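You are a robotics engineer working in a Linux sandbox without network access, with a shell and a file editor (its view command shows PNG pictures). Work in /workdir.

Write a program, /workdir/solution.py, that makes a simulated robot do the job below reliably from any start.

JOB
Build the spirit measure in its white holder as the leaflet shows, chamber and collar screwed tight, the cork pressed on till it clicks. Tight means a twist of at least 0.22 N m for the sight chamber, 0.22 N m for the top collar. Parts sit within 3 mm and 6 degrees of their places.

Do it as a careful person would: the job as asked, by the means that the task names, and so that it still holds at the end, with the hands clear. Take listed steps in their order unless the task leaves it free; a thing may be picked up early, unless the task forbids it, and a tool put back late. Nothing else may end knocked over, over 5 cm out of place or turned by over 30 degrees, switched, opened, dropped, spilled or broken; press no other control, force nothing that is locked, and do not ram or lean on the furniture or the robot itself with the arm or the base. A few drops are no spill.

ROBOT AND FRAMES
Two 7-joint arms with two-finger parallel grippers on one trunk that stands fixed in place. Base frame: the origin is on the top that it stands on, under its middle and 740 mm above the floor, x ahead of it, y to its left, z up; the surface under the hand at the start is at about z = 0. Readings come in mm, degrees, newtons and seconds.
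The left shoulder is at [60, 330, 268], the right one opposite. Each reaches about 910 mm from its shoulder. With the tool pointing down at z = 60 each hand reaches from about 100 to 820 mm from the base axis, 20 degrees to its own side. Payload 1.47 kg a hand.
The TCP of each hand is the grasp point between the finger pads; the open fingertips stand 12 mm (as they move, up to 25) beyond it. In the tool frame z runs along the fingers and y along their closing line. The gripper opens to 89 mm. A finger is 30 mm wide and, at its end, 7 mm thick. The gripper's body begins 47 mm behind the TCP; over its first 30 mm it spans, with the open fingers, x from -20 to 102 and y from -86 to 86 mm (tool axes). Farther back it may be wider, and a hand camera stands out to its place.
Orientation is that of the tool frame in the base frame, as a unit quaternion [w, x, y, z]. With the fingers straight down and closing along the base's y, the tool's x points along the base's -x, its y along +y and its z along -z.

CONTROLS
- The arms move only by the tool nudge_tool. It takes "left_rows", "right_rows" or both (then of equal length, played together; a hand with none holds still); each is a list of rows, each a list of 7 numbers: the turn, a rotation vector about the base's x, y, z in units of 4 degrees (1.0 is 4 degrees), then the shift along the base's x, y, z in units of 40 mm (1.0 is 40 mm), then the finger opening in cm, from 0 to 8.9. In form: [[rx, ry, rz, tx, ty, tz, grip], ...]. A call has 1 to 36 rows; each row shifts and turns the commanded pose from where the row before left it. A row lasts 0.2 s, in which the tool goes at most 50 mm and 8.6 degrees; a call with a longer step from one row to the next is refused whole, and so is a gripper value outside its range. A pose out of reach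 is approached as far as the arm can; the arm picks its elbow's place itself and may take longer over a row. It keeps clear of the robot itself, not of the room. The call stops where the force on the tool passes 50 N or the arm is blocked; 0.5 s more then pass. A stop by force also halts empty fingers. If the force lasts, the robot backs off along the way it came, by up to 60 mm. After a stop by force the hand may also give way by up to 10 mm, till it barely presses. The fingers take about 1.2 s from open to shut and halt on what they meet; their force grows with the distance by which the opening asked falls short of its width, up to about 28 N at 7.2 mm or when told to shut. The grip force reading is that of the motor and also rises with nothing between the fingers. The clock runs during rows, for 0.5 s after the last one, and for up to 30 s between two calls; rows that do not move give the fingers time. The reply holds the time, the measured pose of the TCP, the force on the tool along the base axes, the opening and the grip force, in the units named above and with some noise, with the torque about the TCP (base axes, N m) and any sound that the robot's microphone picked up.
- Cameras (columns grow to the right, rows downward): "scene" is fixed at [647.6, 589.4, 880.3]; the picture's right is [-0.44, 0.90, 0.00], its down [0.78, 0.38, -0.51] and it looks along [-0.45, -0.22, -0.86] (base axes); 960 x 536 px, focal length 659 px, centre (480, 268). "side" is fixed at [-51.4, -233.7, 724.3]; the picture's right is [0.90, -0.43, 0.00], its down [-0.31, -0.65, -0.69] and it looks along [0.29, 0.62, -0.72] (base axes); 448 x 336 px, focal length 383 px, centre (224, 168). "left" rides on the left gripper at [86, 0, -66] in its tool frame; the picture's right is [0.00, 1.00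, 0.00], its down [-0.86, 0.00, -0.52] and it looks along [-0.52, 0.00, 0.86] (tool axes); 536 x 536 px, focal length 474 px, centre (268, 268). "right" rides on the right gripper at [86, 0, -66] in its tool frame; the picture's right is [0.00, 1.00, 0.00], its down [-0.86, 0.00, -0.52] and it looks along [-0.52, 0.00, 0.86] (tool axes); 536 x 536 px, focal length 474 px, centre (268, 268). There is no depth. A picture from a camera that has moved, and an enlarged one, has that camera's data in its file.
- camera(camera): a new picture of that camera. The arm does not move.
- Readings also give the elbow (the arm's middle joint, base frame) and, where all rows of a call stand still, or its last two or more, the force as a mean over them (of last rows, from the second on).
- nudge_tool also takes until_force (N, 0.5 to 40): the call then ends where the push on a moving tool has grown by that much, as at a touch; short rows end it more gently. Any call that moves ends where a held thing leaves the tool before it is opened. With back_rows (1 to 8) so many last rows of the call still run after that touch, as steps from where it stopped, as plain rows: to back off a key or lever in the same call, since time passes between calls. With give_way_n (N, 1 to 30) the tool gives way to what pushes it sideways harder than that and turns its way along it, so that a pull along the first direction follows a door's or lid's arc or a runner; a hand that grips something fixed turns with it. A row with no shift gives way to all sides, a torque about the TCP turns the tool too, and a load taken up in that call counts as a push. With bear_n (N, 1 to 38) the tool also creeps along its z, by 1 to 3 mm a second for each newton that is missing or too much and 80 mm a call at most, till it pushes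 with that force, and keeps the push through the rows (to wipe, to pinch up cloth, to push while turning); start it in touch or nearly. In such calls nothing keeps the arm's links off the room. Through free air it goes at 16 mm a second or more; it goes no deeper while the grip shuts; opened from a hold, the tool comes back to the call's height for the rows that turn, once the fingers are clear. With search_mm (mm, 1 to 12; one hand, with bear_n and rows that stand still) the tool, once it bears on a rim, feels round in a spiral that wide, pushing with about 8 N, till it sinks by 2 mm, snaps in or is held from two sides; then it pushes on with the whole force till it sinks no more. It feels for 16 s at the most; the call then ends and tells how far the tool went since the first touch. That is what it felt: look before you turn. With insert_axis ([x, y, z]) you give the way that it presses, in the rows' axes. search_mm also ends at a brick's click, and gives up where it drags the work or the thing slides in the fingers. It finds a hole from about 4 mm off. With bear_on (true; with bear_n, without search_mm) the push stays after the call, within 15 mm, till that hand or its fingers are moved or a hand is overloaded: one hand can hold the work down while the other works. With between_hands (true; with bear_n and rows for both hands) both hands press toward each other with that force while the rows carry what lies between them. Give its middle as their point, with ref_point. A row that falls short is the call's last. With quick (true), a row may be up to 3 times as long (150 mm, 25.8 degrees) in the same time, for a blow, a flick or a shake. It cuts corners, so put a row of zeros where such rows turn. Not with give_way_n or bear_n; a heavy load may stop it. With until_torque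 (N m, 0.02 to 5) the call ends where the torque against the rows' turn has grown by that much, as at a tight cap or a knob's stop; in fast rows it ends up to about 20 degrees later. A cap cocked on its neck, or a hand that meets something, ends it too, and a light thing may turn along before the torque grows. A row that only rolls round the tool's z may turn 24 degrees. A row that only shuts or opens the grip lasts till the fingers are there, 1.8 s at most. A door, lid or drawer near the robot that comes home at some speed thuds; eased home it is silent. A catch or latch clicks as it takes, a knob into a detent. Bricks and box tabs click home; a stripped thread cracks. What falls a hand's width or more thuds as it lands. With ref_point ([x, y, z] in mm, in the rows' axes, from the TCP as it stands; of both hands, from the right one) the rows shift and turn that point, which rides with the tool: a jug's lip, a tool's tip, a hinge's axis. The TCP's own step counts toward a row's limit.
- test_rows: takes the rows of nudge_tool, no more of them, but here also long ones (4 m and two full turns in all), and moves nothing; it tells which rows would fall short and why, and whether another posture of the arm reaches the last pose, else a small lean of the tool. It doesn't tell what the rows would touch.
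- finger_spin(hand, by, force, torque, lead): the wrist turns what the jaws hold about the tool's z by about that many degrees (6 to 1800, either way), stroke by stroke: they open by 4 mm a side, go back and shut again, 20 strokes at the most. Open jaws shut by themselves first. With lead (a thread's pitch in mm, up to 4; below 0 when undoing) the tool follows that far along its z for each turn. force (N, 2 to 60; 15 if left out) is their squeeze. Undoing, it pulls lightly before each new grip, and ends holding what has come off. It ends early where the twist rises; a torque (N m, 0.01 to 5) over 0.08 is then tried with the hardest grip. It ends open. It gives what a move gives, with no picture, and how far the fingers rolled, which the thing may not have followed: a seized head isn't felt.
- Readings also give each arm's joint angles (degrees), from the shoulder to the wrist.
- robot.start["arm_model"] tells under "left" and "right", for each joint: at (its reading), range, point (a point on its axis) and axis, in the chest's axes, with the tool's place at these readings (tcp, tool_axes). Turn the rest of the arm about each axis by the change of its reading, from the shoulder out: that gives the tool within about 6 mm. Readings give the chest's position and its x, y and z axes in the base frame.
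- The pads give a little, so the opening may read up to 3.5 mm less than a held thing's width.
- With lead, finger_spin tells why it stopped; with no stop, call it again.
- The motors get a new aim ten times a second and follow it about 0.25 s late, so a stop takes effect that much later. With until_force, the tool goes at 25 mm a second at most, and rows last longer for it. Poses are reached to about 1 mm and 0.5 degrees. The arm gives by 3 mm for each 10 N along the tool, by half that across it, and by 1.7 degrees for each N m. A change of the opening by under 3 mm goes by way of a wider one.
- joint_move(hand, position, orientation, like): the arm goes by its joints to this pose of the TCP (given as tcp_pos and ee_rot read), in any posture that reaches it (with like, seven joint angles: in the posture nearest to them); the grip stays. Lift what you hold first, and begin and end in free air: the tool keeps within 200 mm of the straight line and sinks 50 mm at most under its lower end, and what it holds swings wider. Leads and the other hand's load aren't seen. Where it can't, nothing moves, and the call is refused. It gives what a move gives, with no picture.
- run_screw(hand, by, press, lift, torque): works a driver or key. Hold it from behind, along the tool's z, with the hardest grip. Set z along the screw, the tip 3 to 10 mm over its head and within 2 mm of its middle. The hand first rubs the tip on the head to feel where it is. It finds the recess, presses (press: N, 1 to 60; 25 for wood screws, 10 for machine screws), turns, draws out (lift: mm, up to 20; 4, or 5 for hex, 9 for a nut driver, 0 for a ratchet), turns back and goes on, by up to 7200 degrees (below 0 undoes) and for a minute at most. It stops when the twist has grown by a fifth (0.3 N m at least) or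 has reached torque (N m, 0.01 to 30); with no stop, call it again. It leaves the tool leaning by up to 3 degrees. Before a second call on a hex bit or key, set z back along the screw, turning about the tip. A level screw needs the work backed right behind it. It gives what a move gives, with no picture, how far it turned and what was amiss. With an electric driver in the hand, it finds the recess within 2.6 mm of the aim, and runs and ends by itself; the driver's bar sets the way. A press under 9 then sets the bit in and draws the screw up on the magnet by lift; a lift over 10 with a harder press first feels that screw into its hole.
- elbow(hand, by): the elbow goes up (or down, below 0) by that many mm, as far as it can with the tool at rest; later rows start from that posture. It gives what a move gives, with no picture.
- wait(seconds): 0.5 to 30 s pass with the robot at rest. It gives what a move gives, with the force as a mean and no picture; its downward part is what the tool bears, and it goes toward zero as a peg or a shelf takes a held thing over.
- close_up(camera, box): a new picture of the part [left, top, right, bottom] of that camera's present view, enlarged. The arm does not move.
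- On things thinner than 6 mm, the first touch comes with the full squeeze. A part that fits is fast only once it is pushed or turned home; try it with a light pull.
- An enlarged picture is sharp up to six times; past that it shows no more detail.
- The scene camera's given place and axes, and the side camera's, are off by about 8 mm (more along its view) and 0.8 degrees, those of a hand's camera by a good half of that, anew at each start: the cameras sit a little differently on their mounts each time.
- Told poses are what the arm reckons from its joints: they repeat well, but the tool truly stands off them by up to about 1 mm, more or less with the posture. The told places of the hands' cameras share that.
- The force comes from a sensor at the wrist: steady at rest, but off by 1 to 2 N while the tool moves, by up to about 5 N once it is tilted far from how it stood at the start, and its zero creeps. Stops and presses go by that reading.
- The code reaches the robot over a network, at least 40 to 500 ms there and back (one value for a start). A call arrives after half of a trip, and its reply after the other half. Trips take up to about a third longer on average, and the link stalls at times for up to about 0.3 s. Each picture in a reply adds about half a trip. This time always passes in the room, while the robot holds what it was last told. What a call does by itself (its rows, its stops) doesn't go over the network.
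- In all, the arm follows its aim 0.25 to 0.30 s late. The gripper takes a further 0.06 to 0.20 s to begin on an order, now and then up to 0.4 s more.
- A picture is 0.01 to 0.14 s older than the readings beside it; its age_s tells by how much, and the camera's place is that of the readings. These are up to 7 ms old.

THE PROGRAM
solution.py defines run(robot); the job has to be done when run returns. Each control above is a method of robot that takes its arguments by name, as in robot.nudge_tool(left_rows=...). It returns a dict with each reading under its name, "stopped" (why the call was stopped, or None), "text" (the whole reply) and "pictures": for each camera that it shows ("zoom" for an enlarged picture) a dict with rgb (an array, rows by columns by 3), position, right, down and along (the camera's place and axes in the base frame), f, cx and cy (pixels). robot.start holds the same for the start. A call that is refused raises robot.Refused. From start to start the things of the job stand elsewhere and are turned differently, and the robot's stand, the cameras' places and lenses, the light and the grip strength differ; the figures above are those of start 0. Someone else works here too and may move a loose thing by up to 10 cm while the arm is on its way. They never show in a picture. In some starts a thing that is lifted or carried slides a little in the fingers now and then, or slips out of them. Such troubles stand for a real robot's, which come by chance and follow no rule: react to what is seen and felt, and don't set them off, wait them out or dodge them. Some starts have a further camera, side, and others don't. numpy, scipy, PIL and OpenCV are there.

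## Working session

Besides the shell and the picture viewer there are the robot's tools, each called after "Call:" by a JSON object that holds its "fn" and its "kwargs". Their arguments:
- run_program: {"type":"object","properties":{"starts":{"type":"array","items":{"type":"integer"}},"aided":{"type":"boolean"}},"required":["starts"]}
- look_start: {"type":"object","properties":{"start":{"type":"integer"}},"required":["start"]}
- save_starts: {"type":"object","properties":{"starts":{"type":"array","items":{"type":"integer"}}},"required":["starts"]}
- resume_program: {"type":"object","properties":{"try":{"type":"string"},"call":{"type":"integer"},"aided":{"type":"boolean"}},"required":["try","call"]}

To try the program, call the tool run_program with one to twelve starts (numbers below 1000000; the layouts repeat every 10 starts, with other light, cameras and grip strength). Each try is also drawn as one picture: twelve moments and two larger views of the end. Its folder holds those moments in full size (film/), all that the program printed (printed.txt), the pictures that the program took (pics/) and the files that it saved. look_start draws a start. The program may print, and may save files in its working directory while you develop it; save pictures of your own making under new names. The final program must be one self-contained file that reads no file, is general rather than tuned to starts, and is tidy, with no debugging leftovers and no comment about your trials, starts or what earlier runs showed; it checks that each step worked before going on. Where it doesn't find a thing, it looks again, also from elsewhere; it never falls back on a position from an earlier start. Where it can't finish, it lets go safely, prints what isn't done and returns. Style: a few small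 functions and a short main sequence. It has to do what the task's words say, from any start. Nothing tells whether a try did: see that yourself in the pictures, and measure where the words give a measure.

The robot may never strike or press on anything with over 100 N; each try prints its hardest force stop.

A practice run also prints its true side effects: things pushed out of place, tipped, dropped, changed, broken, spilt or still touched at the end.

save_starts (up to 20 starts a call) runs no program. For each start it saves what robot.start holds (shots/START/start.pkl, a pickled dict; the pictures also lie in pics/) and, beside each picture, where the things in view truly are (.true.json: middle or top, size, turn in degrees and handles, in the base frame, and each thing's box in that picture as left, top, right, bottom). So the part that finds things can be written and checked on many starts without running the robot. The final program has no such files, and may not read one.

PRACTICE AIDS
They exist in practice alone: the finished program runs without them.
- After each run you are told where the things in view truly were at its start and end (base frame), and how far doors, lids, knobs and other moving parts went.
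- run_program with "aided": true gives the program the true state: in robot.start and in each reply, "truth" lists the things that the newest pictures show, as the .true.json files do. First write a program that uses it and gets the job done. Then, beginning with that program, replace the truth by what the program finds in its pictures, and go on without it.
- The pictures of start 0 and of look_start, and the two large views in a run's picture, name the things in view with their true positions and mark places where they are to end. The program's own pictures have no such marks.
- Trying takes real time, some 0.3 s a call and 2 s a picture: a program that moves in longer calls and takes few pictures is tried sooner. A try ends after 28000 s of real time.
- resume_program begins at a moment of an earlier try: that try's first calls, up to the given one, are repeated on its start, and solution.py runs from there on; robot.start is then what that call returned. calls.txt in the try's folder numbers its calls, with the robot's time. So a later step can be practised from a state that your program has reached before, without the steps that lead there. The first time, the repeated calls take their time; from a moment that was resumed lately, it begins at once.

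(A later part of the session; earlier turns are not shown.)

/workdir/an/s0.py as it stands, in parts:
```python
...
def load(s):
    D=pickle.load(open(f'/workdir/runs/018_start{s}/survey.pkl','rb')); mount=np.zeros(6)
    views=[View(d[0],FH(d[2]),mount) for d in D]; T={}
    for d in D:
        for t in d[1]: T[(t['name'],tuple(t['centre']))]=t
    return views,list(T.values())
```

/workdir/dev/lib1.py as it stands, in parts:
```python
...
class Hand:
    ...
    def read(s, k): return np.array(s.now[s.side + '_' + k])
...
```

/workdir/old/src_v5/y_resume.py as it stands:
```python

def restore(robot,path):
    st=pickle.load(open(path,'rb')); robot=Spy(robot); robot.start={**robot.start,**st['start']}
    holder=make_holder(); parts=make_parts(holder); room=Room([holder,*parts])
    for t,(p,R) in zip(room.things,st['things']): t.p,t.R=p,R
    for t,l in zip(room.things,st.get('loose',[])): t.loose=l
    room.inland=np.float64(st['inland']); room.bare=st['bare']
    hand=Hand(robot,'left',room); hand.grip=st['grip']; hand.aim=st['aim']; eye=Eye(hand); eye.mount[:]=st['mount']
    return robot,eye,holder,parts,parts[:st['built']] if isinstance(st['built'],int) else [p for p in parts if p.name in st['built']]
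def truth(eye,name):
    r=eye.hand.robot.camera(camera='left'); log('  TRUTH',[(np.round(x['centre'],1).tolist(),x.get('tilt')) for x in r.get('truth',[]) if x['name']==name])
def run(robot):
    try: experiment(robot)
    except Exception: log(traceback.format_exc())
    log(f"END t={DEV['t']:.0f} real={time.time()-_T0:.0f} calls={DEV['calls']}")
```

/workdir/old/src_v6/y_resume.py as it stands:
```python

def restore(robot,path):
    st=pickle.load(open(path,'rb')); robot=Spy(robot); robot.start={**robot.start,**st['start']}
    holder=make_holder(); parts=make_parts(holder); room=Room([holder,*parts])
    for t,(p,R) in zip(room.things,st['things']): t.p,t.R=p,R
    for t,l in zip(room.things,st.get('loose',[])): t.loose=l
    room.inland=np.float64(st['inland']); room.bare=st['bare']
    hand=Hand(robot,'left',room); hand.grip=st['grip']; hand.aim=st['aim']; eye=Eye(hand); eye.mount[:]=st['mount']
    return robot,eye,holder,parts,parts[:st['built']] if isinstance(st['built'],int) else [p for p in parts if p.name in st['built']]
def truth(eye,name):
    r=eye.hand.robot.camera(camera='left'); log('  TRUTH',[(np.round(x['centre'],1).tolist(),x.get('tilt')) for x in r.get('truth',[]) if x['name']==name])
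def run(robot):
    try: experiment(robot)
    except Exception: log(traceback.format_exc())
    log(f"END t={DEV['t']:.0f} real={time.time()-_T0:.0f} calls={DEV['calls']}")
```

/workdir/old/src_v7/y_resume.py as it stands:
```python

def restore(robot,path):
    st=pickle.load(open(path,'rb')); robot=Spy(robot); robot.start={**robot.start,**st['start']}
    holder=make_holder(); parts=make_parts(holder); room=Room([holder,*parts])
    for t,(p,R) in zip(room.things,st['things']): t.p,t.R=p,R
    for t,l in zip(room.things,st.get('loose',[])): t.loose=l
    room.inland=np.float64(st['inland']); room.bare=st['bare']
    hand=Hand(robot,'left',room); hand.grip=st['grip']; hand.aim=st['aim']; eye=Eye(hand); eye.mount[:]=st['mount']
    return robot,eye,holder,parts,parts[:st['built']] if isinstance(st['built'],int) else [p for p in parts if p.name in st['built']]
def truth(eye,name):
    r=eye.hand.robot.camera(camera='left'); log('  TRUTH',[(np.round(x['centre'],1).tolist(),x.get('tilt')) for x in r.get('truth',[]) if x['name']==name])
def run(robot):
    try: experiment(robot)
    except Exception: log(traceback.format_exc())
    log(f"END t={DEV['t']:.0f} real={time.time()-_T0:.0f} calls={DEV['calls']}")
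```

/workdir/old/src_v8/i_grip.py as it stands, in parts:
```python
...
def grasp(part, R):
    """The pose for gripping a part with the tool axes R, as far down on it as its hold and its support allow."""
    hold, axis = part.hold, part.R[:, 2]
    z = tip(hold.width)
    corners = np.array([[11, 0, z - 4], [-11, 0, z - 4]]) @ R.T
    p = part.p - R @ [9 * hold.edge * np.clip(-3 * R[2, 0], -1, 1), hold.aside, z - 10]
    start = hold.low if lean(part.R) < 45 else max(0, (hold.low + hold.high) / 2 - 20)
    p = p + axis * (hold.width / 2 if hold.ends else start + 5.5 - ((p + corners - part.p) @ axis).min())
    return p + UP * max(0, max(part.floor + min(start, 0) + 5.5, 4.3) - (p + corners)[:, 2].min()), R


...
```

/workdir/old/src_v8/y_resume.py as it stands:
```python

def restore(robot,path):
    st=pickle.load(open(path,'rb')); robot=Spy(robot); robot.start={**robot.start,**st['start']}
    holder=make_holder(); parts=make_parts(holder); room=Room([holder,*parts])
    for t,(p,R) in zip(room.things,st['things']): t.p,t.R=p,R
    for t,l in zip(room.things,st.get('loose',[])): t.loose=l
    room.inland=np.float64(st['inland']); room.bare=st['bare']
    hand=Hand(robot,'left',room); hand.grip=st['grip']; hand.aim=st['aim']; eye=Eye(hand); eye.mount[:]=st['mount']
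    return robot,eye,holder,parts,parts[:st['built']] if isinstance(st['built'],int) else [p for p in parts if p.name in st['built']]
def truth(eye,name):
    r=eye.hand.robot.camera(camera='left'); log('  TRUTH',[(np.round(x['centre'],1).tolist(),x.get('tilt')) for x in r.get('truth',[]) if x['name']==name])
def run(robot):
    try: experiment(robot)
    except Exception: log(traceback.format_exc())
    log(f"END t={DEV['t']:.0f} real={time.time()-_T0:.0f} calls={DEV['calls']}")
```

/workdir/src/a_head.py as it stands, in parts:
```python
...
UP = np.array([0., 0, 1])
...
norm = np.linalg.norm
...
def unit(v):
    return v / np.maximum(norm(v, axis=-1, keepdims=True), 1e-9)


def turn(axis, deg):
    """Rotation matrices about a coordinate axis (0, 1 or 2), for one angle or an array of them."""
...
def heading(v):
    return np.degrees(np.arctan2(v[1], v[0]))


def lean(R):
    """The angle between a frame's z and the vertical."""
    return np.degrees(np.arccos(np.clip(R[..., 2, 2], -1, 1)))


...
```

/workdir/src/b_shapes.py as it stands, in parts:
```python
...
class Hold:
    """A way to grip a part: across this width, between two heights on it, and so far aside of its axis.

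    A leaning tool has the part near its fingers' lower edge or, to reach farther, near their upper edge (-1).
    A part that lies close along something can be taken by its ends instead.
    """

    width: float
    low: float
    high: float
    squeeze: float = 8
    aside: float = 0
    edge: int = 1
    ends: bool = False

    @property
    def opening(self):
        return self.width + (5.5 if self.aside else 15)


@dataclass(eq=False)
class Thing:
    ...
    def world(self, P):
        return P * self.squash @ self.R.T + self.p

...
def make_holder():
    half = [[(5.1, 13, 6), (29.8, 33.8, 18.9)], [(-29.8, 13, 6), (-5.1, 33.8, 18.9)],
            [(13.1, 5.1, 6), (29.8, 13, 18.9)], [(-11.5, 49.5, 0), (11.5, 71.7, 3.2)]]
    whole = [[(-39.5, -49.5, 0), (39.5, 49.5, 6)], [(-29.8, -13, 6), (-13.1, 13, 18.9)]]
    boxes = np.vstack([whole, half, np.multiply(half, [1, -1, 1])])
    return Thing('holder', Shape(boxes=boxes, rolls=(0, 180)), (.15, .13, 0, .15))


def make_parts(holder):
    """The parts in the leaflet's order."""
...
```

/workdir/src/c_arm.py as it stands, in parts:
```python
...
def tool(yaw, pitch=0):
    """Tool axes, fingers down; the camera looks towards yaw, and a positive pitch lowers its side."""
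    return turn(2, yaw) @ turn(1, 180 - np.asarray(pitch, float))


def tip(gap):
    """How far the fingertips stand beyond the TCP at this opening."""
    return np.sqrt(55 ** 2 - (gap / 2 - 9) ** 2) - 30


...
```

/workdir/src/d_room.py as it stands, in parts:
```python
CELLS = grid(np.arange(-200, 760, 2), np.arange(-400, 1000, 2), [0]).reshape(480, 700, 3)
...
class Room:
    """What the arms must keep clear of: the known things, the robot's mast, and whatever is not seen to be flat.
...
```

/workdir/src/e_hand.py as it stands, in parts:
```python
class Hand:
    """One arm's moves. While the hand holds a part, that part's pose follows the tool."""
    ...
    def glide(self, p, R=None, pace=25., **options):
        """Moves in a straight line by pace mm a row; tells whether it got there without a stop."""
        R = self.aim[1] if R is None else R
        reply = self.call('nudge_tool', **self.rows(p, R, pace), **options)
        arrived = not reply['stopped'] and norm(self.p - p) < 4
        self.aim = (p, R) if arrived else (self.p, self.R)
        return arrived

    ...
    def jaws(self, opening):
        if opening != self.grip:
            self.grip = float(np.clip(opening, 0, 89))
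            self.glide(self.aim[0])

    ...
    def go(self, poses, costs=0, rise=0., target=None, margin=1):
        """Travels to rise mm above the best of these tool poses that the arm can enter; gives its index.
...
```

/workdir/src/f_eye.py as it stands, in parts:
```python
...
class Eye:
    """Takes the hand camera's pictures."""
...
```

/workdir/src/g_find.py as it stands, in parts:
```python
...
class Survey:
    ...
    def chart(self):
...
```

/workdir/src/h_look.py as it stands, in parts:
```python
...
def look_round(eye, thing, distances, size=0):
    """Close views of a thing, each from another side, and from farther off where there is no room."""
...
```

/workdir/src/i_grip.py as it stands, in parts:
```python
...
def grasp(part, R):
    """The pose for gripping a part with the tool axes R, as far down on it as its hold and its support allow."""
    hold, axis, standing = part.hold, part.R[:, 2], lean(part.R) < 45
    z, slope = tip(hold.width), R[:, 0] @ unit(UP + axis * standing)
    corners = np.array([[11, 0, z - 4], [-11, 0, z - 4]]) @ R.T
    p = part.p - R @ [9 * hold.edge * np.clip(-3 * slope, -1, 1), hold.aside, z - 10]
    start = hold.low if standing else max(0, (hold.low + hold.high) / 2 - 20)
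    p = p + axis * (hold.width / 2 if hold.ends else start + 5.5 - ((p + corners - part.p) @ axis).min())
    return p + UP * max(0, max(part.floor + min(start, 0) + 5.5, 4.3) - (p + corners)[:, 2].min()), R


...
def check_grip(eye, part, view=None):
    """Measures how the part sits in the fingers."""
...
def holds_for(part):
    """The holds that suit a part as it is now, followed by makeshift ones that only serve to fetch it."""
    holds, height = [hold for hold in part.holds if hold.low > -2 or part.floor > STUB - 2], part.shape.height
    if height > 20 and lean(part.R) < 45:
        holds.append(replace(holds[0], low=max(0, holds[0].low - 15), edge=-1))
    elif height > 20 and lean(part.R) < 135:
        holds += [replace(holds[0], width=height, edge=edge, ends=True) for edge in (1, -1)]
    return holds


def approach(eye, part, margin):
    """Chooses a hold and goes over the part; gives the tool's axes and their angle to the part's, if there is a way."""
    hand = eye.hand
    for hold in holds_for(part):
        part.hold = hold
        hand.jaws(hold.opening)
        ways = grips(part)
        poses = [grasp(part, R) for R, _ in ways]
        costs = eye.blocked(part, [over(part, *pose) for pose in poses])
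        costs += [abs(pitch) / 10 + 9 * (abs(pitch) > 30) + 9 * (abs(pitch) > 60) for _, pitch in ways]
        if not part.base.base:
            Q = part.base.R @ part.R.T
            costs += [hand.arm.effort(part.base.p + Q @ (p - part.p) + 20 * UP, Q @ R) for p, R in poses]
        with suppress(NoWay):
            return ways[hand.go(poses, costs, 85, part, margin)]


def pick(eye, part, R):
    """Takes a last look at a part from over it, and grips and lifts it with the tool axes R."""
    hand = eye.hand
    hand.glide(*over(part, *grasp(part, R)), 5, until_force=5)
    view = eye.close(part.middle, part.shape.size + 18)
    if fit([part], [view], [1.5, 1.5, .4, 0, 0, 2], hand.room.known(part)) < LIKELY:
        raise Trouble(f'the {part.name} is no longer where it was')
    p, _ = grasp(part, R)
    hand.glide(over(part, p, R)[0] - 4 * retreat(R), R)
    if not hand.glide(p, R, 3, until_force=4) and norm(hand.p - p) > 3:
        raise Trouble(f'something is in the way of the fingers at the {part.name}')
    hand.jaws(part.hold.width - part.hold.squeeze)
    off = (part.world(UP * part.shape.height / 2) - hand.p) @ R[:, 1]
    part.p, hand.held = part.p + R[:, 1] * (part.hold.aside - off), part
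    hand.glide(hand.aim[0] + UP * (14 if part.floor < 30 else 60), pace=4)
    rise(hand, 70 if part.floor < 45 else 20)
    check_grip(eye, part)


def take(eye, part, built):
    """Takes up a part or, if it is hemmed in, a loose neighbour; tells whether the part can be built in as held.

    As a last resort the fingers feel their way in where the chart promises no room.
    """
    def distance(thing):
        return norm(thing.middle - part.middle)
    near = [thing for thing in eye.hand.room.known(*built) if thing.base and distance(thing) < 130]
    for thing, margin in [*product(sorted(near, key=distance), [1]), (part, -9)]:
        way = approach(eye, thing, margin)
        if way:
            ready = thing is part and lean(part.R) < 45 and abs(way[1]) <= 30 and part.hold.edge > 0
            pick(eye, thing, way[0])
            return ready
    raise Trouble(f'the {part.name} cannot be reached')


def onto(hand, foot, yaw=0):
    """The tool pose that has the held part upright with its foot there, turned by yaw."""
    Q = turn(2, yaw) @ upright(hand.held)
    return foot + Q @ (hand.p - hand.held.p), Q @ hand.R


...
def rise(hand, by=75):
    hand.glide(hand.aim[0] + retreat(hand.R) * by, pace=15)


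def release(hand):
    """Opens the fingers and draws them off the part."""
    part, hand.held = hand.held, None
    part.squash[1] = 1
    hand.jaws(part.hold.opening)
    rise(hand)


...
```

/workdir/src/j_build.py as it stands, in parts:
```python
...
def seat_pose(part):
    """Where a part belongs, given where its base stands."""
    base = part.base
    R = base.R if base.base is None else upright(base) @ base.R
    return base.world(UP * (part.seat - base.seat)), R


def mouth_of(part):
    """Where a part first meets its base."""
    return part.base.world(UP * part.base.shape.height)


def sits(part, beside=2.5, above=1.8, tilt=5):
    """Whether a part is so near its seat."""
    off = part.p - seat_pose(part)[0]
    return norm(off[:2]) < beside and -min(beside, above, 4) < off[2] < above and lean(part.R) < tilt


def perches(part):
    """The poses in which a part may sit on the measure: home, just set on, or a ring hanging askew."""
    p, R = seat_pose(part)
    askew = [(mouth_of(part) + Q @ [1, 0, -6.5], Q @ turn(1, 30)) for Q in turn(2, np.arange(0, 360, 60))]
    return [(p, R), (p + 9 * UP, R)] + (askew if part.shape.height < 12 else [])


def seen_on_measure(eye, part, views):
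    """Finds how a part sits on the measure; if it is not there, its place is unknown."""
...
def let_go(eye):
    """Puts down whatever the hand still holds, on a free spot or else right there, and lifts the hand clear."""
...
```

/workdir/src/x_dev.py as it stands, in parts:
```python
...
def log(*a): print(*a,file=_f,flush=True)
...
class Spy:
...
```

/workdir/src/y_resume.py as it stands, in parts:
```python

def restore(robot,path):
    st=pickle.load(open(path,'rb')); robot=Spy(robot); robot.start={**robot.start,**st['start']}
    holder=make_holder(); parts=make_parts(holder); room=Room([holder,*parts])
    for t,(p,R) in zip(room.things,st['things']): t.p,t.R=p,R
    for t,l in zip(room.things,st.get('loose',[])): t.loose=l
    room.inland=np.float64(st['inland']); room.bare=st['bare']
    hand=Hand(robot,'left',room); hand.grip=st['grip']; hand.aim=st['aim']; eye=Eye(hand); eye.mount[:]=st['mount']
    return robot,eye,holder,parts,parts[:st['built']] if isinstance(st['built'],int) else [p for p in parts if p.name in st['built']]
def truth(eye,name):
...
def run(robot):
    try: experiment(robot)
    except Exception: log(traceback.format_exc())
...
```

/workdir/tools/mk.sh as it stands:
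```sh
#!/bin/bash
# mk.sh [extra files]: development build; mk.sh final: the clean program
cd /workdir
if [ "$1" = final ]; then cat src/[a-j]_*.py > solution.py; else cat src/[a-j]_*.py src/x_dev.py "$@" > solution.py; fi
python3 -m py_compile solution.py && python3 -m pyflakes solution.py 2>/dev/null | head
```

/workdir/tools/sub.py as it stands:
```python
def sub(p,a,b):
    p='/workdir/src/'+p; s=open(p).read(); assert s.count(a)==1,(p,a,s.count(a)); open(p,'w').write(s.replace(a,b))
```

```bash
cd /workdir; grep -a -E "RESULT|FIT pick|FIT seen_on_measure.*upper|nudge  .*gap=3[78]|Trace|Error" runs/052_start200/log.txt | cut -c1-190 | sed 's/\[0\.[0-9,.]*\]//' | head -90
```

```text
  FIT seen_on_measure upper seal v5 m=0.74 p=[304.8 349.7 113. ] d=[-0.3 -0.1 11. ] lean=18.8 yaw=179 ERR=[ 0.  -0.7 -0.1] tilt=19
  FIT pick upper seal v7 m=0.72 p=[305.  350.3 113.3] d=[0.2 0.5 0.3] lean=18.8 yaw=177 ERR=[ 0.2 -0.2  0.2] tilt=19
    #51 696s nudge  p=[300.5 354.  133.1] lean=1 yaw=146 gap=38.5 g=1.4 F=[0.7 0.1 0. ]    
    #52 700s nudge  p=[300.7 353.5 192.8] lean=1 yaw=146 gap=38.2 g=0.9 F=[ 0.9  0.5 -0.3]    
    #53 701s nudge  p=[300.7 353.7 212.6] lean=1 yaw=146 gap=38.2 g=0.3 F=[ 0.8  0.8 -0.1]    
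RESULT taken
  FIT seen_on_measure upper seal v10 m=0.74 p=[304.1 349.7 113.9] d=[-1.  -0.2 11.9] lean=29.5 yaw=-120 ERR=[ 0.2  0.5 -0.5] tilt=29
  FIT pick upper seal v12 m=0.72 p=[303.9 349.3 114.3] d=[-0.2 -0.4  0.4] lean=29.5 yaw=-120 ERR=[ 0.   0.1 -0.1] tilt=29
    #72 727s nudge  p=[300.4 343.4 133.4] lean=11 yaw=-142 gap=38.2 g=0.5 F=[ 0.7  0.5 -0.1]    
    #73 731s nudge  p=[299.8 343.3 193.5] lean=11 yaw=-142 gap=38.5 g=0.6 F=[ 0.6  0.7 -0.3]    
    #74 732s nudge  p=[299.4 341.4 213.3] lean=11 yaw=-142 gap=38.5 g=0.3 F=[0.7 0.9 0. ]    
RESULT taken
  FIT seen_on_measure upper seal v15 m=0.73 p=[305.7 350.5 113.4] d=[ 0.6  0.7 11.4] lean=29.2 yaw=0 ERR=[ 0.1 -0.4  0. ] tilt=29
  FIT pick upper seal v17 m=0.71 p=[306.1 350.3 113.5] d=[ 0.4 -0.2  0.1] lean=29.2 yaw=-0 ERR=[ 0.5 -0.6  0.1] tilt=29
    #92 759s nudge  p=[314.7 352.  132.7] lean=11 yaw=-12 gap=38.9 g=1.6 F=[0.4 0.1 0. ]    
    #93 763s nudge  p=[314.4 351.6 192.7] lean=11 yaw=-12 gap=38.5 g=0.3 F=[ 0.5  0.6 -0.4]    
    #94 764s nudge  p=[316.5 352.9 212.3] lean=11 yaw=-12 gap=38.5 g=0.1 F=[ 0.7  0.7 -0.4]    
RESULT taken
  FIT seen_on_measure upper seal v20 m=0.74 p=[305.3 349.2 113.5] d=[ 0.2 -0.6 11.5] lean=37.0 yaw=-60 ERR=[ 0.  -0.4 -0.1] tilt=37
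  FIT pick upper seal v22 m=0.72 p=[305.4 349.2 113.7] d=[0.1 0.  0.2] lean=37.0 yaw=-60 ERR=[ 0.2 -0.4  0.1] tilt=37
    #113 792s nudge  p=[310.3 340.8 131.6] lean=18 yaw=99 gap=38.9 g=2.4 F=[0.2 0.7 0.3]    
    #114 796s nudge  p=[309.9 341.3 192.3] lean=18 yaw=99 gap=37.1 g=0.1 F=[ 0.4  0.6 -0.1]    
    #115 797s nudge  p=[311.5 338.3 212.3] lean=18 yaw=99 gap=37.1 g=0.1 F=[0.6 0.8 0.1]    
RESULT the upper seal is not seen in the fingers
    #117 799s nudge  p=[316.6 333.8 251.8] lean=18 yaw=99 gap=37.1 g=0.1 F=[0.8 0.6 0.7]    
  FIT seen_on_measure upper seal v27 m=0.74 p=[304.6 350.9 113.1] d=[-0.6  1.  11.1] lean=19.0 yaw=-120 ERR=[-0.   0.1 -0. ] tilt=19
  FIT pick upper seal v29 m=0.73 p=[305.3 350.9 113.5] d=[0.7 0.  0.4] lean=19.0 yaw=-120 ERR=[0.7 0.1 0.3] tilt=19
    #133 827s nudge  p=[301.5 345.6 132.8] lean=5 yaw=40 gap=38.5 g=2.5 F=[0.7 0.6 0.1]    
    #134 831s nudge  p=[301.  345.9 193.1] lean=5 yaw=40 gap=37.4 g=0.1 F=[ 0.5  0.5 -0.6]    
    #135 832s nudge  p=[301.6 345.2 213. ] lean=5 yaw=40 gap=37.4 g=0.5 F=[ 0.7  0.3 -0.4]    
RESULT taken
  FIT seen_on_measure upper seal v32 m=0.73 p=[303.2 349.6 113.9] d=[-1.9 -0.2 11.9] lean=37.4 yaw=-119 ERR=[-0.2 -0.5 -0.7] tilt=37
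  FIT pick upper seal v34 m=0.73 p=[303.6 349.6 114.4] d=[0.3 0.  0.4] lean=37.4 yaw=-120 ERR=[ 0.1 -0.5 -0.3] tilt=37
    #157 868s nudge  p=[295.5 342.4 133.2] lean=11 yaw=26 gap=38.9 g=2.6 F=[ 0.9 -0.1  0. ]    
    #158 872s nudge  p=[295.5 343.1 193.4] lean=11 yaw=26 gap=37.4 g=0.2 F=[ 1.2  0.4 -0.5]    
    #159 873s nudge  p=[295.3 341.  213. ] lean=11 yaw=26 gap=37.4 g=0.0 F=[ 0.5  0.4 -0.4]    
RESULT the upper seal is not seen in the fingers
    #161 875s nudge  p=[295.  337.3 253.2] lean=11 yaw=26 gap=37.4 g=0.2 F=[ 1.   0.6 -0.2]    
  FIT seen_on_measure upper seal v39 m=0.70 p=[303.3 352.1 113.9] d=[-1.9  2.2 11.9] lean=37.2 yaw=119 ERR=[-0.2  0.2  0.3] tilt=37
  FIT pick upper seal v41 m=0.73 p=[303.2 352.4 113.9] d=[-0.   0.3  0. ] lean=37.2 yaw=120 ERR=[-0.2  0.5  0.3] tilt=37
    #176 901s nudge  p=[296.  359.2 132.3] lean=19 yaw=155 gap=38.5 g=1.8 F=[ 0.7  0.7 -0.3]    
    #177 905s nudge  p=[295.3 358.5 192.4] lean=19 yaw=155 gap=38.2 g=0.5 F=[ 0.9  0.4 -0.8]    
    #178 906s nudge  p=[293.5 361.1 212.5] lean=19 yaw=155 gap=38.2 g=1.1 F=[ 1.   0.5 -0.4]    
RESULT taken
RESULT the upper seal is not seen in the fingers
    #183 910s nudge  p=[311.4 336.3 214.2] lean=19 yaw=110 gap=37.4 g=0.1 F=[ 0.8  0.7 -0.7]    
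  FIT seen_on_measure upper seal v47 m=0.76 p=[304.7 346.  113.6] d=[-0.4 -3.9 11.6] lean=40.9 yaw=-122 ERR=[-0.4  0.  -1.1] tilt=41
  FIT pick upper seal v49 m=0.72 p=[305.  346.2 114.6] d=[0.3 0.2 1. ] lean=40.9 yaw=-121 ERR=[-0.   0.2 -0.2] tilt=41
    #197 934s nudge  p=[304.5 336.6 133.1] lean=21 yaw=89 gap=38.5 g=1.7 F=[0.6 0.5 0.1]    
    #198 938s nudge  p=[304.4 336.6 193.4] lean=21 yaw=89 gap=38.2 g=1.0 F=[ 0.8  0.8 -0.5]    
    #199 939s nudge  p=[304.3 332.9 213. ] lean=21 yaw=89 gap=37.4 g=0.0 F=[ 0.5  1.  -0.3]    
RESULT the upper seal is not seen in the fingers
    #201 941s nudge  p=[304.2 325.8 252.2] lean=21 yaw=89 gap=37.4 g=0.0 F=[0.6 0.7 0.1]    
```

```bash
cd /workdir; grep -a -E "MOUNT|find_holder|FIT setup|END" runs/052_start200/log.txt | cut -c1-200; python3 - <<'E'
exec(open('/workdir/tools/sub.py').read())
sub('i_grip.py',"""    hand.glide(hand.aim[0] + UP * (14 if part.floor < 30 else 60), pace=4)
""","""    if part.floor > 30:
        hand.glide(hand.aim[0] + 9 * part.R[:, 2], pace=3)
    hand.glide(hand.aim[0] + UP * (14 if part.floor < 30 else 50), pace=4)
""")
E
```

```text
  FIT setup[0.66,0.63,0.66,0.63] holder v1 m=0.66 p=[305.1 349.9  -0. ] d=[ 0.1 -0.1 -0. ] lean=0.0 yaw=-0 
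  MOUNT [ 133.  -88. -443.   30.   17.   50.]
END t=941 real=684 calls=202
```

```bash
cd /workdir; cat > ex/e31.py <<'E'
def setup(robot,n,hp):
    robot=Spy(robot); robot.start={**pickle.load(open('/workdir/shots/200/start.pkl','rb')),**{k:v for k,v in robot.start.items() if k.startswith(('left_','right_'))}}
    holder=make_holder(); parts=make_parts(holder); room=Room([holder,*parts]); hand=Hand(robot,'left',room); eye=Eye(hand)
    holder.p=np.array(hp,float); eye.mount[:]=np.array([133,-88,-443,30,17,50])/100
    for t in parts[:n]: t.p,t.R=seat_pose(t); t.loose=False
    hand.jaws(89); hand.glide(hand.p+UP*60)
    room.bare=(CELLS[...,0]<500)&(CELLS[...,0]>0)&(CELLS[...,1]<660)&(norm(CELLS-[60,330,0],axis=2)>70); room.chart(room.bare)
    return eye,holder,parts,parts[:n]
def experiment(robot):
    global PITCHES
    eye,holder,parts,built=setup(robot,5,(305.1,349.9,0)); part=parts[5]; hand=eye.hand; rng=np.random.default_rng(0)
    for k in range(12):
        hand.whim=k
        try:
            part.p,part.R=seat_pose(part)
            if not seen_on_measure(eye,part,look_round(eye,part,(220,220),100)) or sits(part,3,11,12): return
            PITCHES=(20,30,-20,-30)
            take(eye,part,built); log('RESULT taken')
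            a=turn(2,rng.uniform(0,360))[:,0]
            hand.go([onto(hand,mouth_of(part)+UP*10,y) for y in range(0,360,15)],0,22,part); check_grip(eye,part)
            hand.glide(*onto(hand,mouth_of(part)+a*rng.uniform(3,4)+UP*3),pace=4,until_force=4); release(hand)
        except Trouble as e: log('RESULT',e); let_go(eye)
E
tools/mk.sh src/y_resume.py ex/e31.py
```

```text
(no output)
```

Call:
{"fn": "resume_program", "kwargs": {"try": "050_start200", "call": 294, "aided": true}}

```text
start 200: the program ran to its end; ended at 681 s after 46 calls; force stops 0; side effects: none; picture: runs/053_start200/film.png
truly, at the start (base frame, mm): valve body middle [121.0, 202.0, 30.0], turned -70.0 degrees; valve spring middle [196.0, 595.0, 13.0], turned -118.0 degrees; plunger middle [147.0, 558.0, 25.0], turned 119.0 degrees; chamber seal middle [318.0, 580.0, 21.0], turned -3.0 degrees; chamber seal middle [314.0, 500.0, 21.0], turned -3.0 degrees; size ring middle [389.0, 370.0, 6.0], turned -146.0 degrees; sight chamber middle [221.0, 296.0, 34.0], turned -58.0 degrees; top collar middle [97.0, 79.0, 27.0], turned 56.0 degrees; bottle cork middle [216.0, 356.0, 13.0], turned -73.0 degrees; linen organiser middle [152.0, 860.0, 18.0], turned -180.0 degrees; shaker leaflet middle [559.0, -230.0, 133.0], turned -90.0 degrees; shaker mat middle [255.0, -15.0, 3.0], turned -90.0 degrees; measure leaflet middle [611.0, 313.0, 133.0], turned -89.0 degrees; small shaker middle [250.0, -203.0, 68.0], turned -90.0 degrees; divider middle [380.0, 695.0, 34.0], turned 180.0 degrees; divider rest middle [380.0, 695.0, 10.0], turned 180.0 degrees
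truly, at the end (base frame, mm): valve body middle [312.0, 350.0, 36.0], turned -89.0 degrees; valve spring middle [306.0, 350.0, 65.0], turned -162.0 degrees; plunger middle [306.0, 350.0, 83.0], turned 30.0 degrees; chamber seal middle [305.0, 349.0, 49.0], turned -47.0 degrees; chamber seal middle [313.0, 347.0, 116.0], turned -77.0 degrees; size ring middle [389.0, 370.0, 6.0], turned -146.0 degrees; sight chamber middle [305.0, 350.0, 86.0], turned -36.0 degrees; top collar middle [97.0, 79.0, 27.0], turned 56.0 degrees; bottle cork middle [216.0, 356.0, 13.0], turned -73.0 degrees; drying board middle [356.0, 537.0, 16.0], turned -93.0 degrees; grip block middle [335.0, -430.0, 61.0], turned -90.0 degrees; measure leaflet middle [611.0, 313.0, 133.0], turned -89.0 degrees; mixing ball middle [335.0, -508.0, 26.0], turned 0.0 degrees; divider middle [380.0, 695.0, 34.0], turned 180.0 degrees; shaker tray middle [285.0, -430.0, 7.0], turned -90.0 degrees; divider rest middle [380.0, 695.0, 10.0], turned 180.0 degrees
```

```bash
cd /workdir; d=$(ls -d runs/* | tail -1); echo $d; grep -a -E "RESULT|FIT pick|SLID|nudge  .*gap=3[78]|Trace|Error" $d/log.txt | cut -c1-130 | sed 's/\[0\.[0-9,.]*\]//' | head -100
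```

```text
runs/053_start200
  FIT pick upper seal v3 m=0.70 p=[304.9 350.2 113.7] d=[0.1 0.3 0.3] lean=19.0 yaw=178 ERR=[ 0.1 -0.2  0.5] tilt=19
    #13 631s nudge  p=[299.4 353.4 133.5] lean=5 yaw=160 gap=38.5 g=1.6 F=[ 0.5  0.4 -0.2]    
    #14 633s nudge  p=[297.1 354.8 141.1] lean=5 yaw=160 gap=38.5 g=0.6 F=[ 1.   0.5 -0.1]    
    #15 636s nudge  p=[297.  354.6 190.6] lean=5 yaw=160 gap=38.2 g=0.4 F=[ 0.9  0.6 -0.5]    
    #16 637s nudge  p=[297.8 356.  210.8] lean=5 yaw=160 gap=38.2 g=0.7 F=[ 0.7  0.6 -0.4]    
  SLID upper seal [ 0.3 -0.4  2.2] 1.1
RESULT taken
  SLID upper seal [ 0.6 -0.2  4. ] 0.3
  FIT pick upper seal v8 m=0.78 p=[306.8 349.6 114.4] d=[-0.3  0.4  0.4] lean=38.7 yaw=1 ERR=[-0.4 -0.1  0.7] tilt=38
    #35 666s nudge  p=[316.3 345.7 132.2] lean=59 yaw=160 gap=38.9 g=2.2 F=[0.5 0.  0.7]    
    #36 667s nudge  p=[321.8 343.7 140. ] lean=58 yaw=160 gap=38.5 g=1.3 F=[0.7 0.5 0. ]    
    #37 670s nudge  p=[321.6 343.5 189.5] lean=58 yaw=160 gap=38.2 g=0.0 F=[ 0.2  0.5 -0.2]    
    #38 671s nudge  p=[330.1 340.3 206.5] lean=58 yaw=160 gap=38.2 g=0.0 F=[0.2 0.9 0.3]    
RESULT the upper seal is not seen in the fingers
    #40 673s nudge  p=[348.7 333.9 241.6] lean=58 yaw=160 gap=38.2 g=0.1 F=[0.5 0.5 0.3]    
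```

```bash
cd /workdir; d=runs/053_start200; tail -14 $d/log.txt | cut -c1-200; ls $d/pics | grep png | tr '\n' ' '; python3 - <<'E'
import cv2,glob,numpy as np
fs=sorted(glob.glob('/workdir/runs/053_start200/v*.jpg'))[-8:]
ims=[cv2.resize(cv2.imread(f),(400,400)) for f in fs]
cv2.imwrite('/tmp/a.png',np.vstack([np.hstack(ims[:4]),np.hstack(ims[4:])]))
E
```

```text
  TROUBLE in pick: the upper seal is not seen in the fingers
  TROUBLE in take: the upper seal is not seen in the fingers
RESULT the upper seal is not seen in the fingers
LET_GO  call 39 t=671 real=61
    #40 673s nudge  p=[348.7 333.9 241.6] lean=58 yaw=160 gap=38.2 g=0.1 F=[0.5 0.5 0.3]    
  FIT check_grip upper seal v11 m=0.12 p=[336.6 337.8 223.8] d=[-0.  0. -0.] lean=42.0 yaw=160 ERR=[ 25.5  -9.9 110. ] tilt=45
  FIT check_grip upper seal v12 m=0.16 p=[344.6 335.6 224.9] d=[-0.1  0.1  0. ] lean=49.5 yaw=160 ERR=[ 33.7 -12.2 110.9] tilt=45
    #42 676s joint  p=[330.5 351.6 233.8] lean=29 yaw=-174 gap=38.2 g=0.0 F=[ 0.7  0.2 -0.1] q=[  4 -14  -3 130  -6  93   6]   
    #43 678s joint  p=[328.1 363.2 226.3] lean=0 yaw=-150 gap=38.2 g=0.0 F=[ 0.7  0.4 -0.2] q=[ -4 -41  -2 152  -2  69  25]   
    #45 681s joint  p=[280.8 362.9 227.2] lean=0 yaw=-30 gap=38.2 g=0.0 F=[0.7 0.4 0. ] q=[ -6 -54  -2 158  -2  75 144]   
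  FIT seen_on_measure[0.34,0.3,0.33,0.29,0.3,0.24,0.23,0.27,0.34] upper seal v13 m=0.34 p=[305.9 348.9  97.8] d=[ 0.8 -1.  -4.2] lean=8.1 yaw=0 ERR=[ -7.4   2.2 -15.2] tilt=45
  RED 0.39
  RED 0.32
END t=681 real=76 calls=46
333_zoom.png 335_zoom.png 340_zoom.png 347_zoom.png 350_zoom.png 356_zoom.png 358_zoom.png 363_zoom.png 370_zoom.png 372_zoom.png 376_zoom.png 378_zoom.png 
```

View /tmp/a.png

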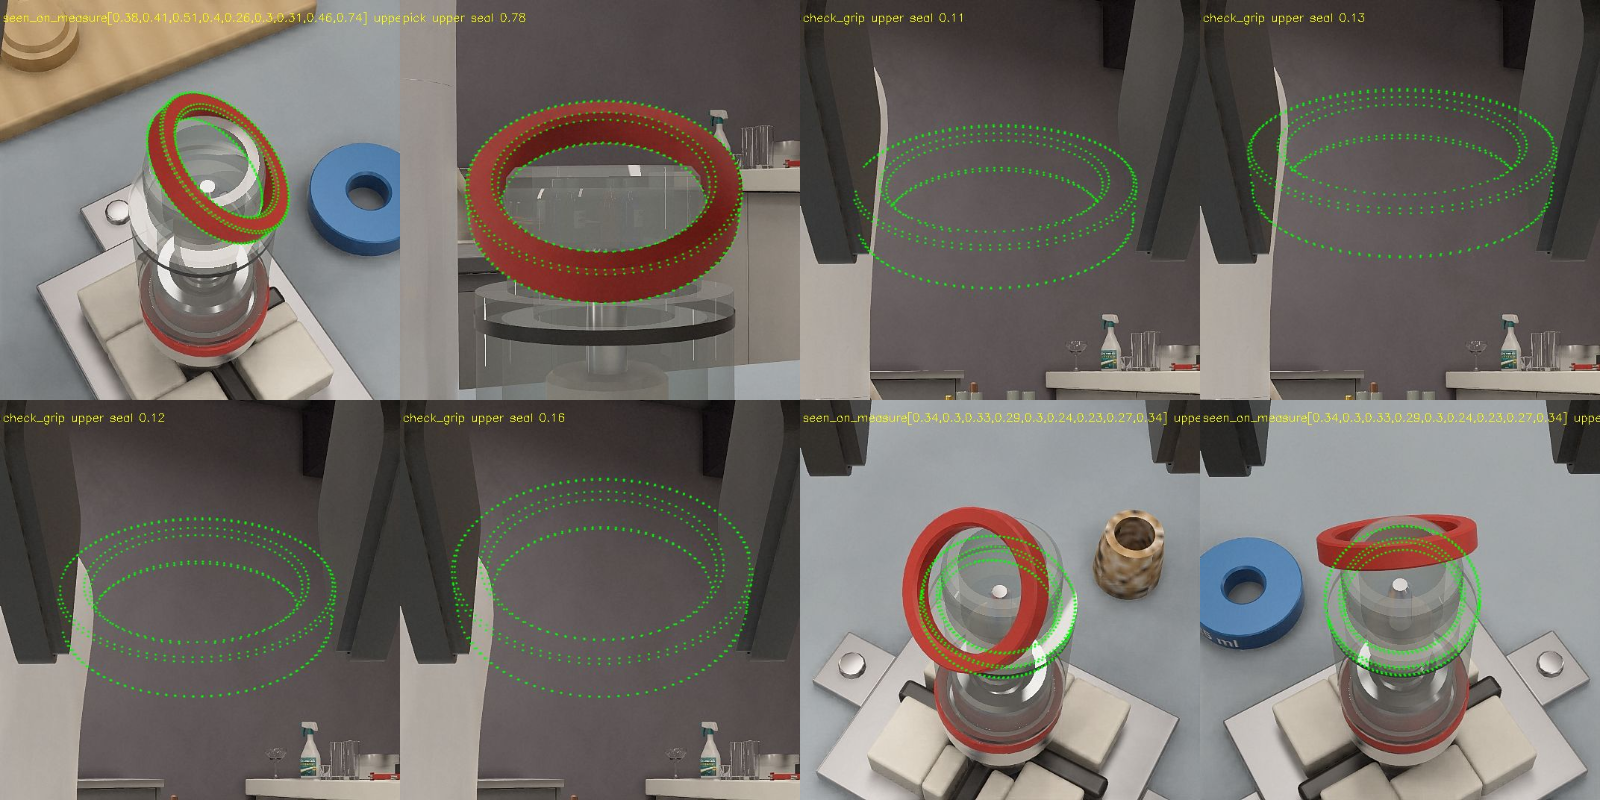

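```bash
cd /workdir; python3 - <<'E'
exec(open('/workdir/tools/sub.py').read())
sub('i_grip.py',"""    if part.floor > 30:
        hand.glide(hand.aim[0] + 9 * part.R[:, 2], pace=3)
    hand.glide(hand.aim[0] + UP * (14 if part.floor < 30 else 50), pace=4)
""","""    hand.glide(hand.aim[0] + UP * (14 if part.floor < 30 else 60), pace=4)
""")
sub('j_build.py',"""    askew = [(mouth_of(part) + Q @ [1, 0, -6.5], Q @ turn(1, 30)) for Q in turn(2, np.arange(0, 360, 60))]
""","""    askew = [(mouth_of(part) + Q @ [off, 0, -6.5], Q @ turn(1, tilt))
             for Q, (off, tilt) in product(turn(2, np.arange(0, 360, 45)), [(0, 25), (4, 41)])]
""")
E
python3 - <<'E'
s=open('/workdir/ex/e31.py').read()
s=s[:s.index('def experiment')]
open('/workdir/ex/set200.py','w').write(s)
E
cat > ex/e32.py <<'E'
def stroke(eye, part):
    hand, mouth, out = eye.hand, mouth_of(part), -unit(part.R[:, 2] * [1, 1, 0])
    hand.jaws(0)
    crest = max(part.world(part.shape.rims), key=lambda P: P[2]) + UP * tip(0)
    hand.go([(crest + 5 * UP, tool(heading(out) + yaw)) for yaw in (90, 270)], rise=30, target=part)
    hand.glide(crest - UP, pace=3, until_force=3); truth(eye,'chamber seal')
    hand.glide(mouth + 20 * out + UP * (tip(0) + 3), pace=1, until_force=6); truth(eye,'chamber seal')
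    rise(hand); truth(eye,'chamber seal')
def experiment(robot):
    eye,holder,parts,built=setup(robot,5,(305.1,349.9,0)); part=parts[5]; hand=eye.hand; rng=np.random.default_rng(0)
    for k in range(14):
        try:
            part.p,part.R=seat_pose(part)
            if not seen_on_measure(eye,part,look_round(eye,part,(220,220),100)): log('RESULT lost'); return
            log('RESULT lean',round(lean(part.R)),'above',round(part.p[2]-part.seat,1))
            if not sits(part,3,11,12): stroke(eye,part); continue
            part.hold=Hold(39.2,-2,6,2.2); part.holds=[part.hold]; part.R=np.eye(3)
            hand.jaws(54); poses=[grasp(part,tool(y)) for y in range(0,360,30)]; R=poses[hand.go(poses,rise=85,target=part)][1]; pick(eye,part,R)
            a=turn(2,rng.uniform(0,360))[:,0]
            hand.go([onto(hand,mouth_of(part)+UP*10,y) for y in range(0,360,15)],0,22,part); check_grip(eye,part)
            hand.glide(*onto(hand,mouth_of(part)+a*rng.uniform(2.5,4)+UP*3),pace=4,until_force=4); release(hand)
        except Trouble as e: log('RESULT',e); let_go(eye)
E
tools/mk.sh src/y_resume.py ex/set200.py ex/e32.py
```

```text
(no output)
```

Call:
{"fn": "resume_program", "kwargs": {"try": "050_start200", "call": 294, "aided": true}}

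```text
start 200: the program ran to its end; ended at 1010 s after 222 calls; force stops 0; side effects: none; picture: runs/054_start200/film.png
truly, at the start (base frame, mm): valve body middle [121.0, 202.0, 30.0], turned -70.0 degrees; valve spring middle [196.0, 595.0, 13.0], turned -118.0 degrees; plunger middle [147.0, 558.0, 25.0], turned 119.0 degrees; chamber seal middle [318.0, 580.0, 21.0], turned -3.0 degrees; chamber seal middle [314.0, 500.0, 21.0], turned -3.0 degrees; size ring middle [389.0, 370.0, 6.0], turned -146.0 degrees; sight chamber middle [221.0, 296.0, 34.0], turned -58.0 degrees; top collar middle [97.0, 79.0, 27.0], turned 56.0 degrees; bottle cork middle [216.0, 356.0, 13.0], turned -73.0 degrees; linen organiser middle [152.0, 860.0, 18.0], turned -180.0 degrees; shaker leaflet middle [559.0, -230.0, 133.0], turned -90.0 degrees; shaker mat middle [255.0, -15.0, 3.0], turned -90.0 degrees; measure leaflet middle [611.0, 313.0, 133.0], turned -89.0 degrees; small shaker middle [250.0, -203.0, 68.0], turned -90.0 degrees; divider middle [380.0, 695.0, 34.0], turned 180.0 degrees; divider rest middle [380.0, 695.0, 10.0], turned 180.0 degrees
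truly, at the end (base frame, mm): valve body middle [312.0, 350.0, 36.0], turned -89.0 degrees; valve spring middle [306.0, 350.0, 65.0], turned -163.0 degrees; plunger middle [307.0, 350.0, 83.0], turned 30.0 degrees; chamber seal middle [305.0, 350.0, 49.0], turned -48.0 degrees; chamber seal middle [304.0, 350.0, 116.0], turned -94.0 degrees; size ring middle [389.0, 370.0, 6.0], turned -146.0 degrees; sight chamber middle [305.0, 350.0, 86.0], turned -36.0 degrees; top collar middle [97.0, 79.0, 27.0], turned 56.0 degrees; bottle cork middle [216.0, 356.0, 13.0], turned -73.0 degrees; drying board middle [356.0, 537.0, 16.0], turned -93.0 degrees; measure leaflet middle [611.0, 313.0, 133.0], turned -89.0 degrees; grip block middle [335.0, -430.0, 61.0], turned -90.0 degrees; mixing ball middle [335.0, -508.0, 26.0], turned 0.0 degrees; divider middle [380.0, 695.0, 34.0], turned 180.0 degrees; divider rest middle [380.0, 695.0, 10.0], turned 180.0 degrees; shaker tray middle [285.0, -430.0, 7.0], turned -90.0 degrees
```

```bash
cd /workdir; d=$(ls -d runs/* | tail -1); echo $d; grep -a -E "RESULT|TRUTH|nudge [36] .*gap=0|Trace|Error" $d/log.txt | cut -c1-150 | head -100
```

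```text
runs/054_start200
RESULT lean 19 above 11.3
    #9 630s nudge 3 p=[317.6 340.1 149. ] lean=0 yaw=-125 gap=0.0 g=22.6 F=[0.9 0.2 1.2]    
  TRUTH [([305.0, 349.0, 49.0], 0), ([304.0, 350.0, 117.0], 16)]
    #11 632s nudge 6 p=[320.6 338.6 146.8] lean=0 yaw=-125 gap=0.0 g=22.4 F=[ 1.1  0.6 -0.2]    
  TRUTH [([305.0, 349.0, 49.0], 0), ([305.0, 350.0, 105.0], 0)]
  TRUTH [([305.0, 349.0, 49.0], 0), ([305.0, 350.0, 105.0], 0)]
RESULT lean 1 above -0.3
RESULT the upper seal is not seen in the fingers
RESULT lean 1 above -0.2
RESULT the upper seal is not seen in the fingers
RESULT lean 18 above 10.9
    #56 716s nudge 3 p=[320.6 345.  147.9] lean=0 yaw=76 gap=0.0 g=23.0 F=[1.1 0.4 0.2]    
  TRUTH [([305.0, 349.0, 49.0], 0), ([304.0, 350.0, 115.0], 16)]
    #58 717s nudge 6 p=[324.4 345.  147.8] lean=0 yaw=76 gap=0.0 g=23.2 F=[ 1.   0.5 -0.3]    
  TRUTH [([305.0, 349.0, 49.0], 0), ([305.0, 350.0, 115.0], 16)]
  TRUTH [([305.0, 349.0, 49.0], 0), ([305.0, 350.0, 115.0], 16)]
RESULT lean 16 above 10.0
    #68 737s nudge 3 p=[321.3 345.1 145.8] lean=0 yaw=-105 gap=0.0 g=22.7 F=[ 0.8  0.9 -0.2]    
  TRUTH [([305.0, 349.0, 49.0], 0), ([304.0, 350.0, 105.0], 0)]
    #70 739s nudge 6 p=[323.9 344.6 147.6] lean=0 yaw=-105 gap=0.0 g=22.8 F=[ 0.5  0.6 -0.1]    
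  TRUTH [([305.0, 349.0, 49.0], 0), ([304.0, 350.0, 105.0], 0)]
  TRUTH [([305.0, 349.0, 49.0], 0), ([304.0, 350.0, 105.0], 0)]
RESULT lean 1 above -0.3
RESULT the upper seal is not seen in the fingers
RESULT lean 1 above -0.4
RESULT the upper seal is not seen in the fingers
RESULT lean 1 above -0.1
RESULT the upper seal is not seen in the fingers
RESULT lean 0 above -0.2
RESULT the upper seal is not seen in the fingers
RESULT lean 15 above 10.2
    #149 888s nudge 3 p=[302.3 332.7 145.7] lean=0 yaw=168 gap=0.0 g=22.3 F=[ 0.7  0.6 -0.1]    
  TRUTH [([305.0, 349.0, 49.0], 0), ([306.0, 350.0, 105.0], 0)]
    #151 890s nudge 6 p=[301.4 330.2 147.5] lean=0 yaw=168 gap=0.0 g=23.0 F=[ 0.3  0.5 -0.1]    
  TRUTH [([305.0, 349.0, 49.0], 0), ([306.0, 350.0, 105.0], 0)]
  TRUTH [([305.0, 349.0, 49.0], 0), ([306.0, 350.0, 105.0], 0)]
RESULT lean 1 above -0.2
RESULT the upper seal is not seen in the fingers
RESULT lean 1 above -0.3
RESULT the upper seal is not seen in the fingers
RESULT lean 1 above -0.2
RESULT the upper seal is not seen in the fingers
RESULT lean 1 above -0.2
RESULT the upper seal is not seen in the fingers
```

```bash
cd /workdir; grep -n "45" src/[a-j]_*.py | cut -c1-170; python3 - <<'E'
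exec(open('/workdir/tools/sub.py').read())
sub('b_shapes.py',"""    @property
    def floor(self):""","""    @property
    def standing(self):
        return lean(self.R) < 55

    @property
    def floor(self):""")
sub('i_grip.py',"""    hold, axis, standing = part.hold, part.R[:, 2], lean(part.R) < 45
    z, slope = tip(hold.width), R[:, 0] @ unit(UP + axis * standing)
""","""    hold, axis = part.hold, part.R[:, 2]
    z, slope = tip(hold.width), R[:, 0] @ unit(UP + axis * part.standing)
""")
sub('i_grip.py',"start = hold.low if standing else","start = hold.low if part.standing else")
sub('i_grip.py',"if height > 20 and lean(part.R) < 45:","if height > 20 and part.standing:")
sub('i_grip.py',"ready = thing is part and lean(part.R) < 45 and","ready = thing is part and part.standing and")
sub('i_grip.py',"""        costs += [abs(pitch) / 10 + 9 * (abs(pitch) > 30) + 9 * (abs(pitch) > 60) for _, pitch in ways]
""","""        pitches = np.abs([pitch for _, pitch in ways])
        costs += pitches / (3 if hold.squeeze < 2 else 10) + 9 * (pitches > 30) + 9 * (pitches > 60)
""")
E
cat > ex/e33.py <<'E'
def experiment(robot):
    eye,holder,parts,built=setup(robot,5,(305.1,349.9,0)); part=parts[5]; hand=eye.hand; rng=np.random.default_rng(1)
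    for k in range(16):
        hand.whim=k
        try:
            part.p,part.R=seat_pose(part)
            if not seen_on_measure(eye,part,look_round(eye,part,(260,260),150)) or sits(part,3,11,12): log('RESULT end'); return
            take(eye,part,built); log('RESULT taken')
            a=turn(2,rng.uniform(0,360))[:,0]
            hand.go([onto(hand,mouth_of(part)+UP*10,y) for y in range(0,360,15)],0,22,part); check_grip(eye,part)
            hand.glide(*onto(hand,mouth_of(part)+a*rng.uniform(3.3,5)+UP*3),pace=4,until_force=4); release(hand)
        except Trouble as e: log('RESULT',e); let_go(eye)
E
tools/mk.sh src/y_resume.py ex/set200.py ex/e33.py
```

```text
src/b_shapes.py:151:                   (14.4, 58.4), (12.8, 60), (9.8, 60), (8.6, 58.8), (8.6, 45), (0, 45)],
src/b_shapes.py:163:                   (15.1, 46)], bands=[(19.2, 2), (19.2, 3.6), (19.2, 45), (19.2, 46.6)], sheer=.5)
src/c_arm.py:26:    middle = [(87, 0, -80, 20), (55, 0, -105, 12), (0, 0, -150, 45), (0, 0, -200, 45), (0, 0, -247, 48)]
src/f_eye.py:142:        half = np.clip(self.lens['f'] * size / 2 / v[2], 45, self.lens['cx'])
src/g_find.py:142:        keep = keep[unhidden(P[keep], eye, [model])][:int(shape.size / 2) + 45]
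src/h_look.py:3:STATIONS = [(220, 125), (450, 88), (250, 78), (440, 52), (250, 26), (440, 17),
src/i_grip.py:8:    hold, axis, standing = part.hold, part.R[:, 2], lean(part.R) < 45
src/i_grip.py:57:    if height > 20 and lean(part.R) < 45:
src/i_grip.py:96:    rise(hand, 70 if part.floor < 45 else 20)
src/i_grip.py:111:            ready = thing is part and lean(part.R) < 45 and abs(way[1]) <= 30 and part.hold.edge > 0
src/j_build.py:25:             for Q, (off, tilt) in product(turn(2, np.arange(0, 360, 45)), [(0, 25), (4, 41)])]
src/j_build.py:33:    pale = part.fixing == 'rubber' and max(view.redness(part, others) for view in views) < .45
src/j_build.py:34:    if match < SURE or pale or not sits(part, 15, 45, 60):
src/j_build.py:138:    yaws = heading(part.R[:, 2]) + np.arange(90, 450, 180 if lean(part.R) > 4 else 30)
```

Call:
{"fn": "resume_program", "kwargs": {"try": "050_start200", "call": 294, "aided": true}}

```text
start 200: the program ran to its end; ended at 1225 s after 340 calls; force stops 0; side effects: none; picture: runs/055_start200/film.png
truly, at the start (base frame, mm): valve body middle [121.0, 202.0, 30.0], turned -70.0 degrees; valve spring middle [196.0, 595.0, 13.0], turned -118.0 degrees; plunger middle [147.0, 558.0, 25.0], turned 119.0 degrees; chamber seal middle [318.0, 580.0, 21.0], turned -3.0 degrees; chamber seal middle [314.0, 500.0, 21.0], turned -3.0 degrees; size ring middle [389.0, 370.0, 6.0], turned -146.0 degrees; sight chamber middle [221.0, 296.0, 34.0], turned -58.0 degrees; top collar middle [97.0, 79.0, 27.0], turned 56.0 degrees; bottle cork middle [216.0, 356.0, 13.0], turned -73.0 degrees; linen organiser middle [152.0, 860.0, 18.0], turned -180.0 degrees; shaker leaflet middle [559.0, -230.0, 133.0], turned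 -90.0 degrees; shaker mat middle [255.0, -15.0, 3.0], turned -90.0 degrees; measure leaflet middle [611.0, 313.0, 133.0], turned -89.0 degrees; small shaker middle [250.0, -203.0, 68.0], turned -90.0 degrees; divider middle [380.0, 695.0, 34.0], turned 180.0 degrees; divider rest middle [380.0, 695.0, 10.0], turned 180.0 degrees
truly, at the end (base frame, mm): valve body middle [312.0, 349.0, 36.0], turned -89.0 degrees; valve spring middle [306.0, 349.0, 65.0], turned -163.0 degrees; plunger middle [306.0, 349.0, 83.0], turned 30.0 degrees; chamber seal middle [305.0, 348.0, 49.0], turned -48.0 degrees; chamber seal middle [307.0, 355.0, 116.0], turned 156.0 degrees; size ring middle [389.0, 370.0, 6.0], turned -146.0 degrees; sight chamber middle [305.0, 349.0, 86.0], turned -36.0 degrees; top collar middle [97.0, 79.0, 27.0], turned 56.0 degrees; bottle cork middle [216.0, 356.0, 13.0], turned -73.0 degrees; drying board middle [356.0, 537.0, 16.0], turned -93.0 degrees; measure leaflet middle [611.0, 313.0, 133.0], turned -89.0 degrees; grip block middle [335.0, -430.0, 61.0], turned -90.0 degrees; mixing ball middle [335.0, -508.0, 26.0], turned 0.0 degrees; divider middle [380.0, 695.0, 34.0], turned 180.0 degrees; shaker tray middle [285.0, -430.0, 7.0], turned -90.0 degrees; divider rest middle [380.0, 695.0, 10.0], turned 180.0 degrees
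```

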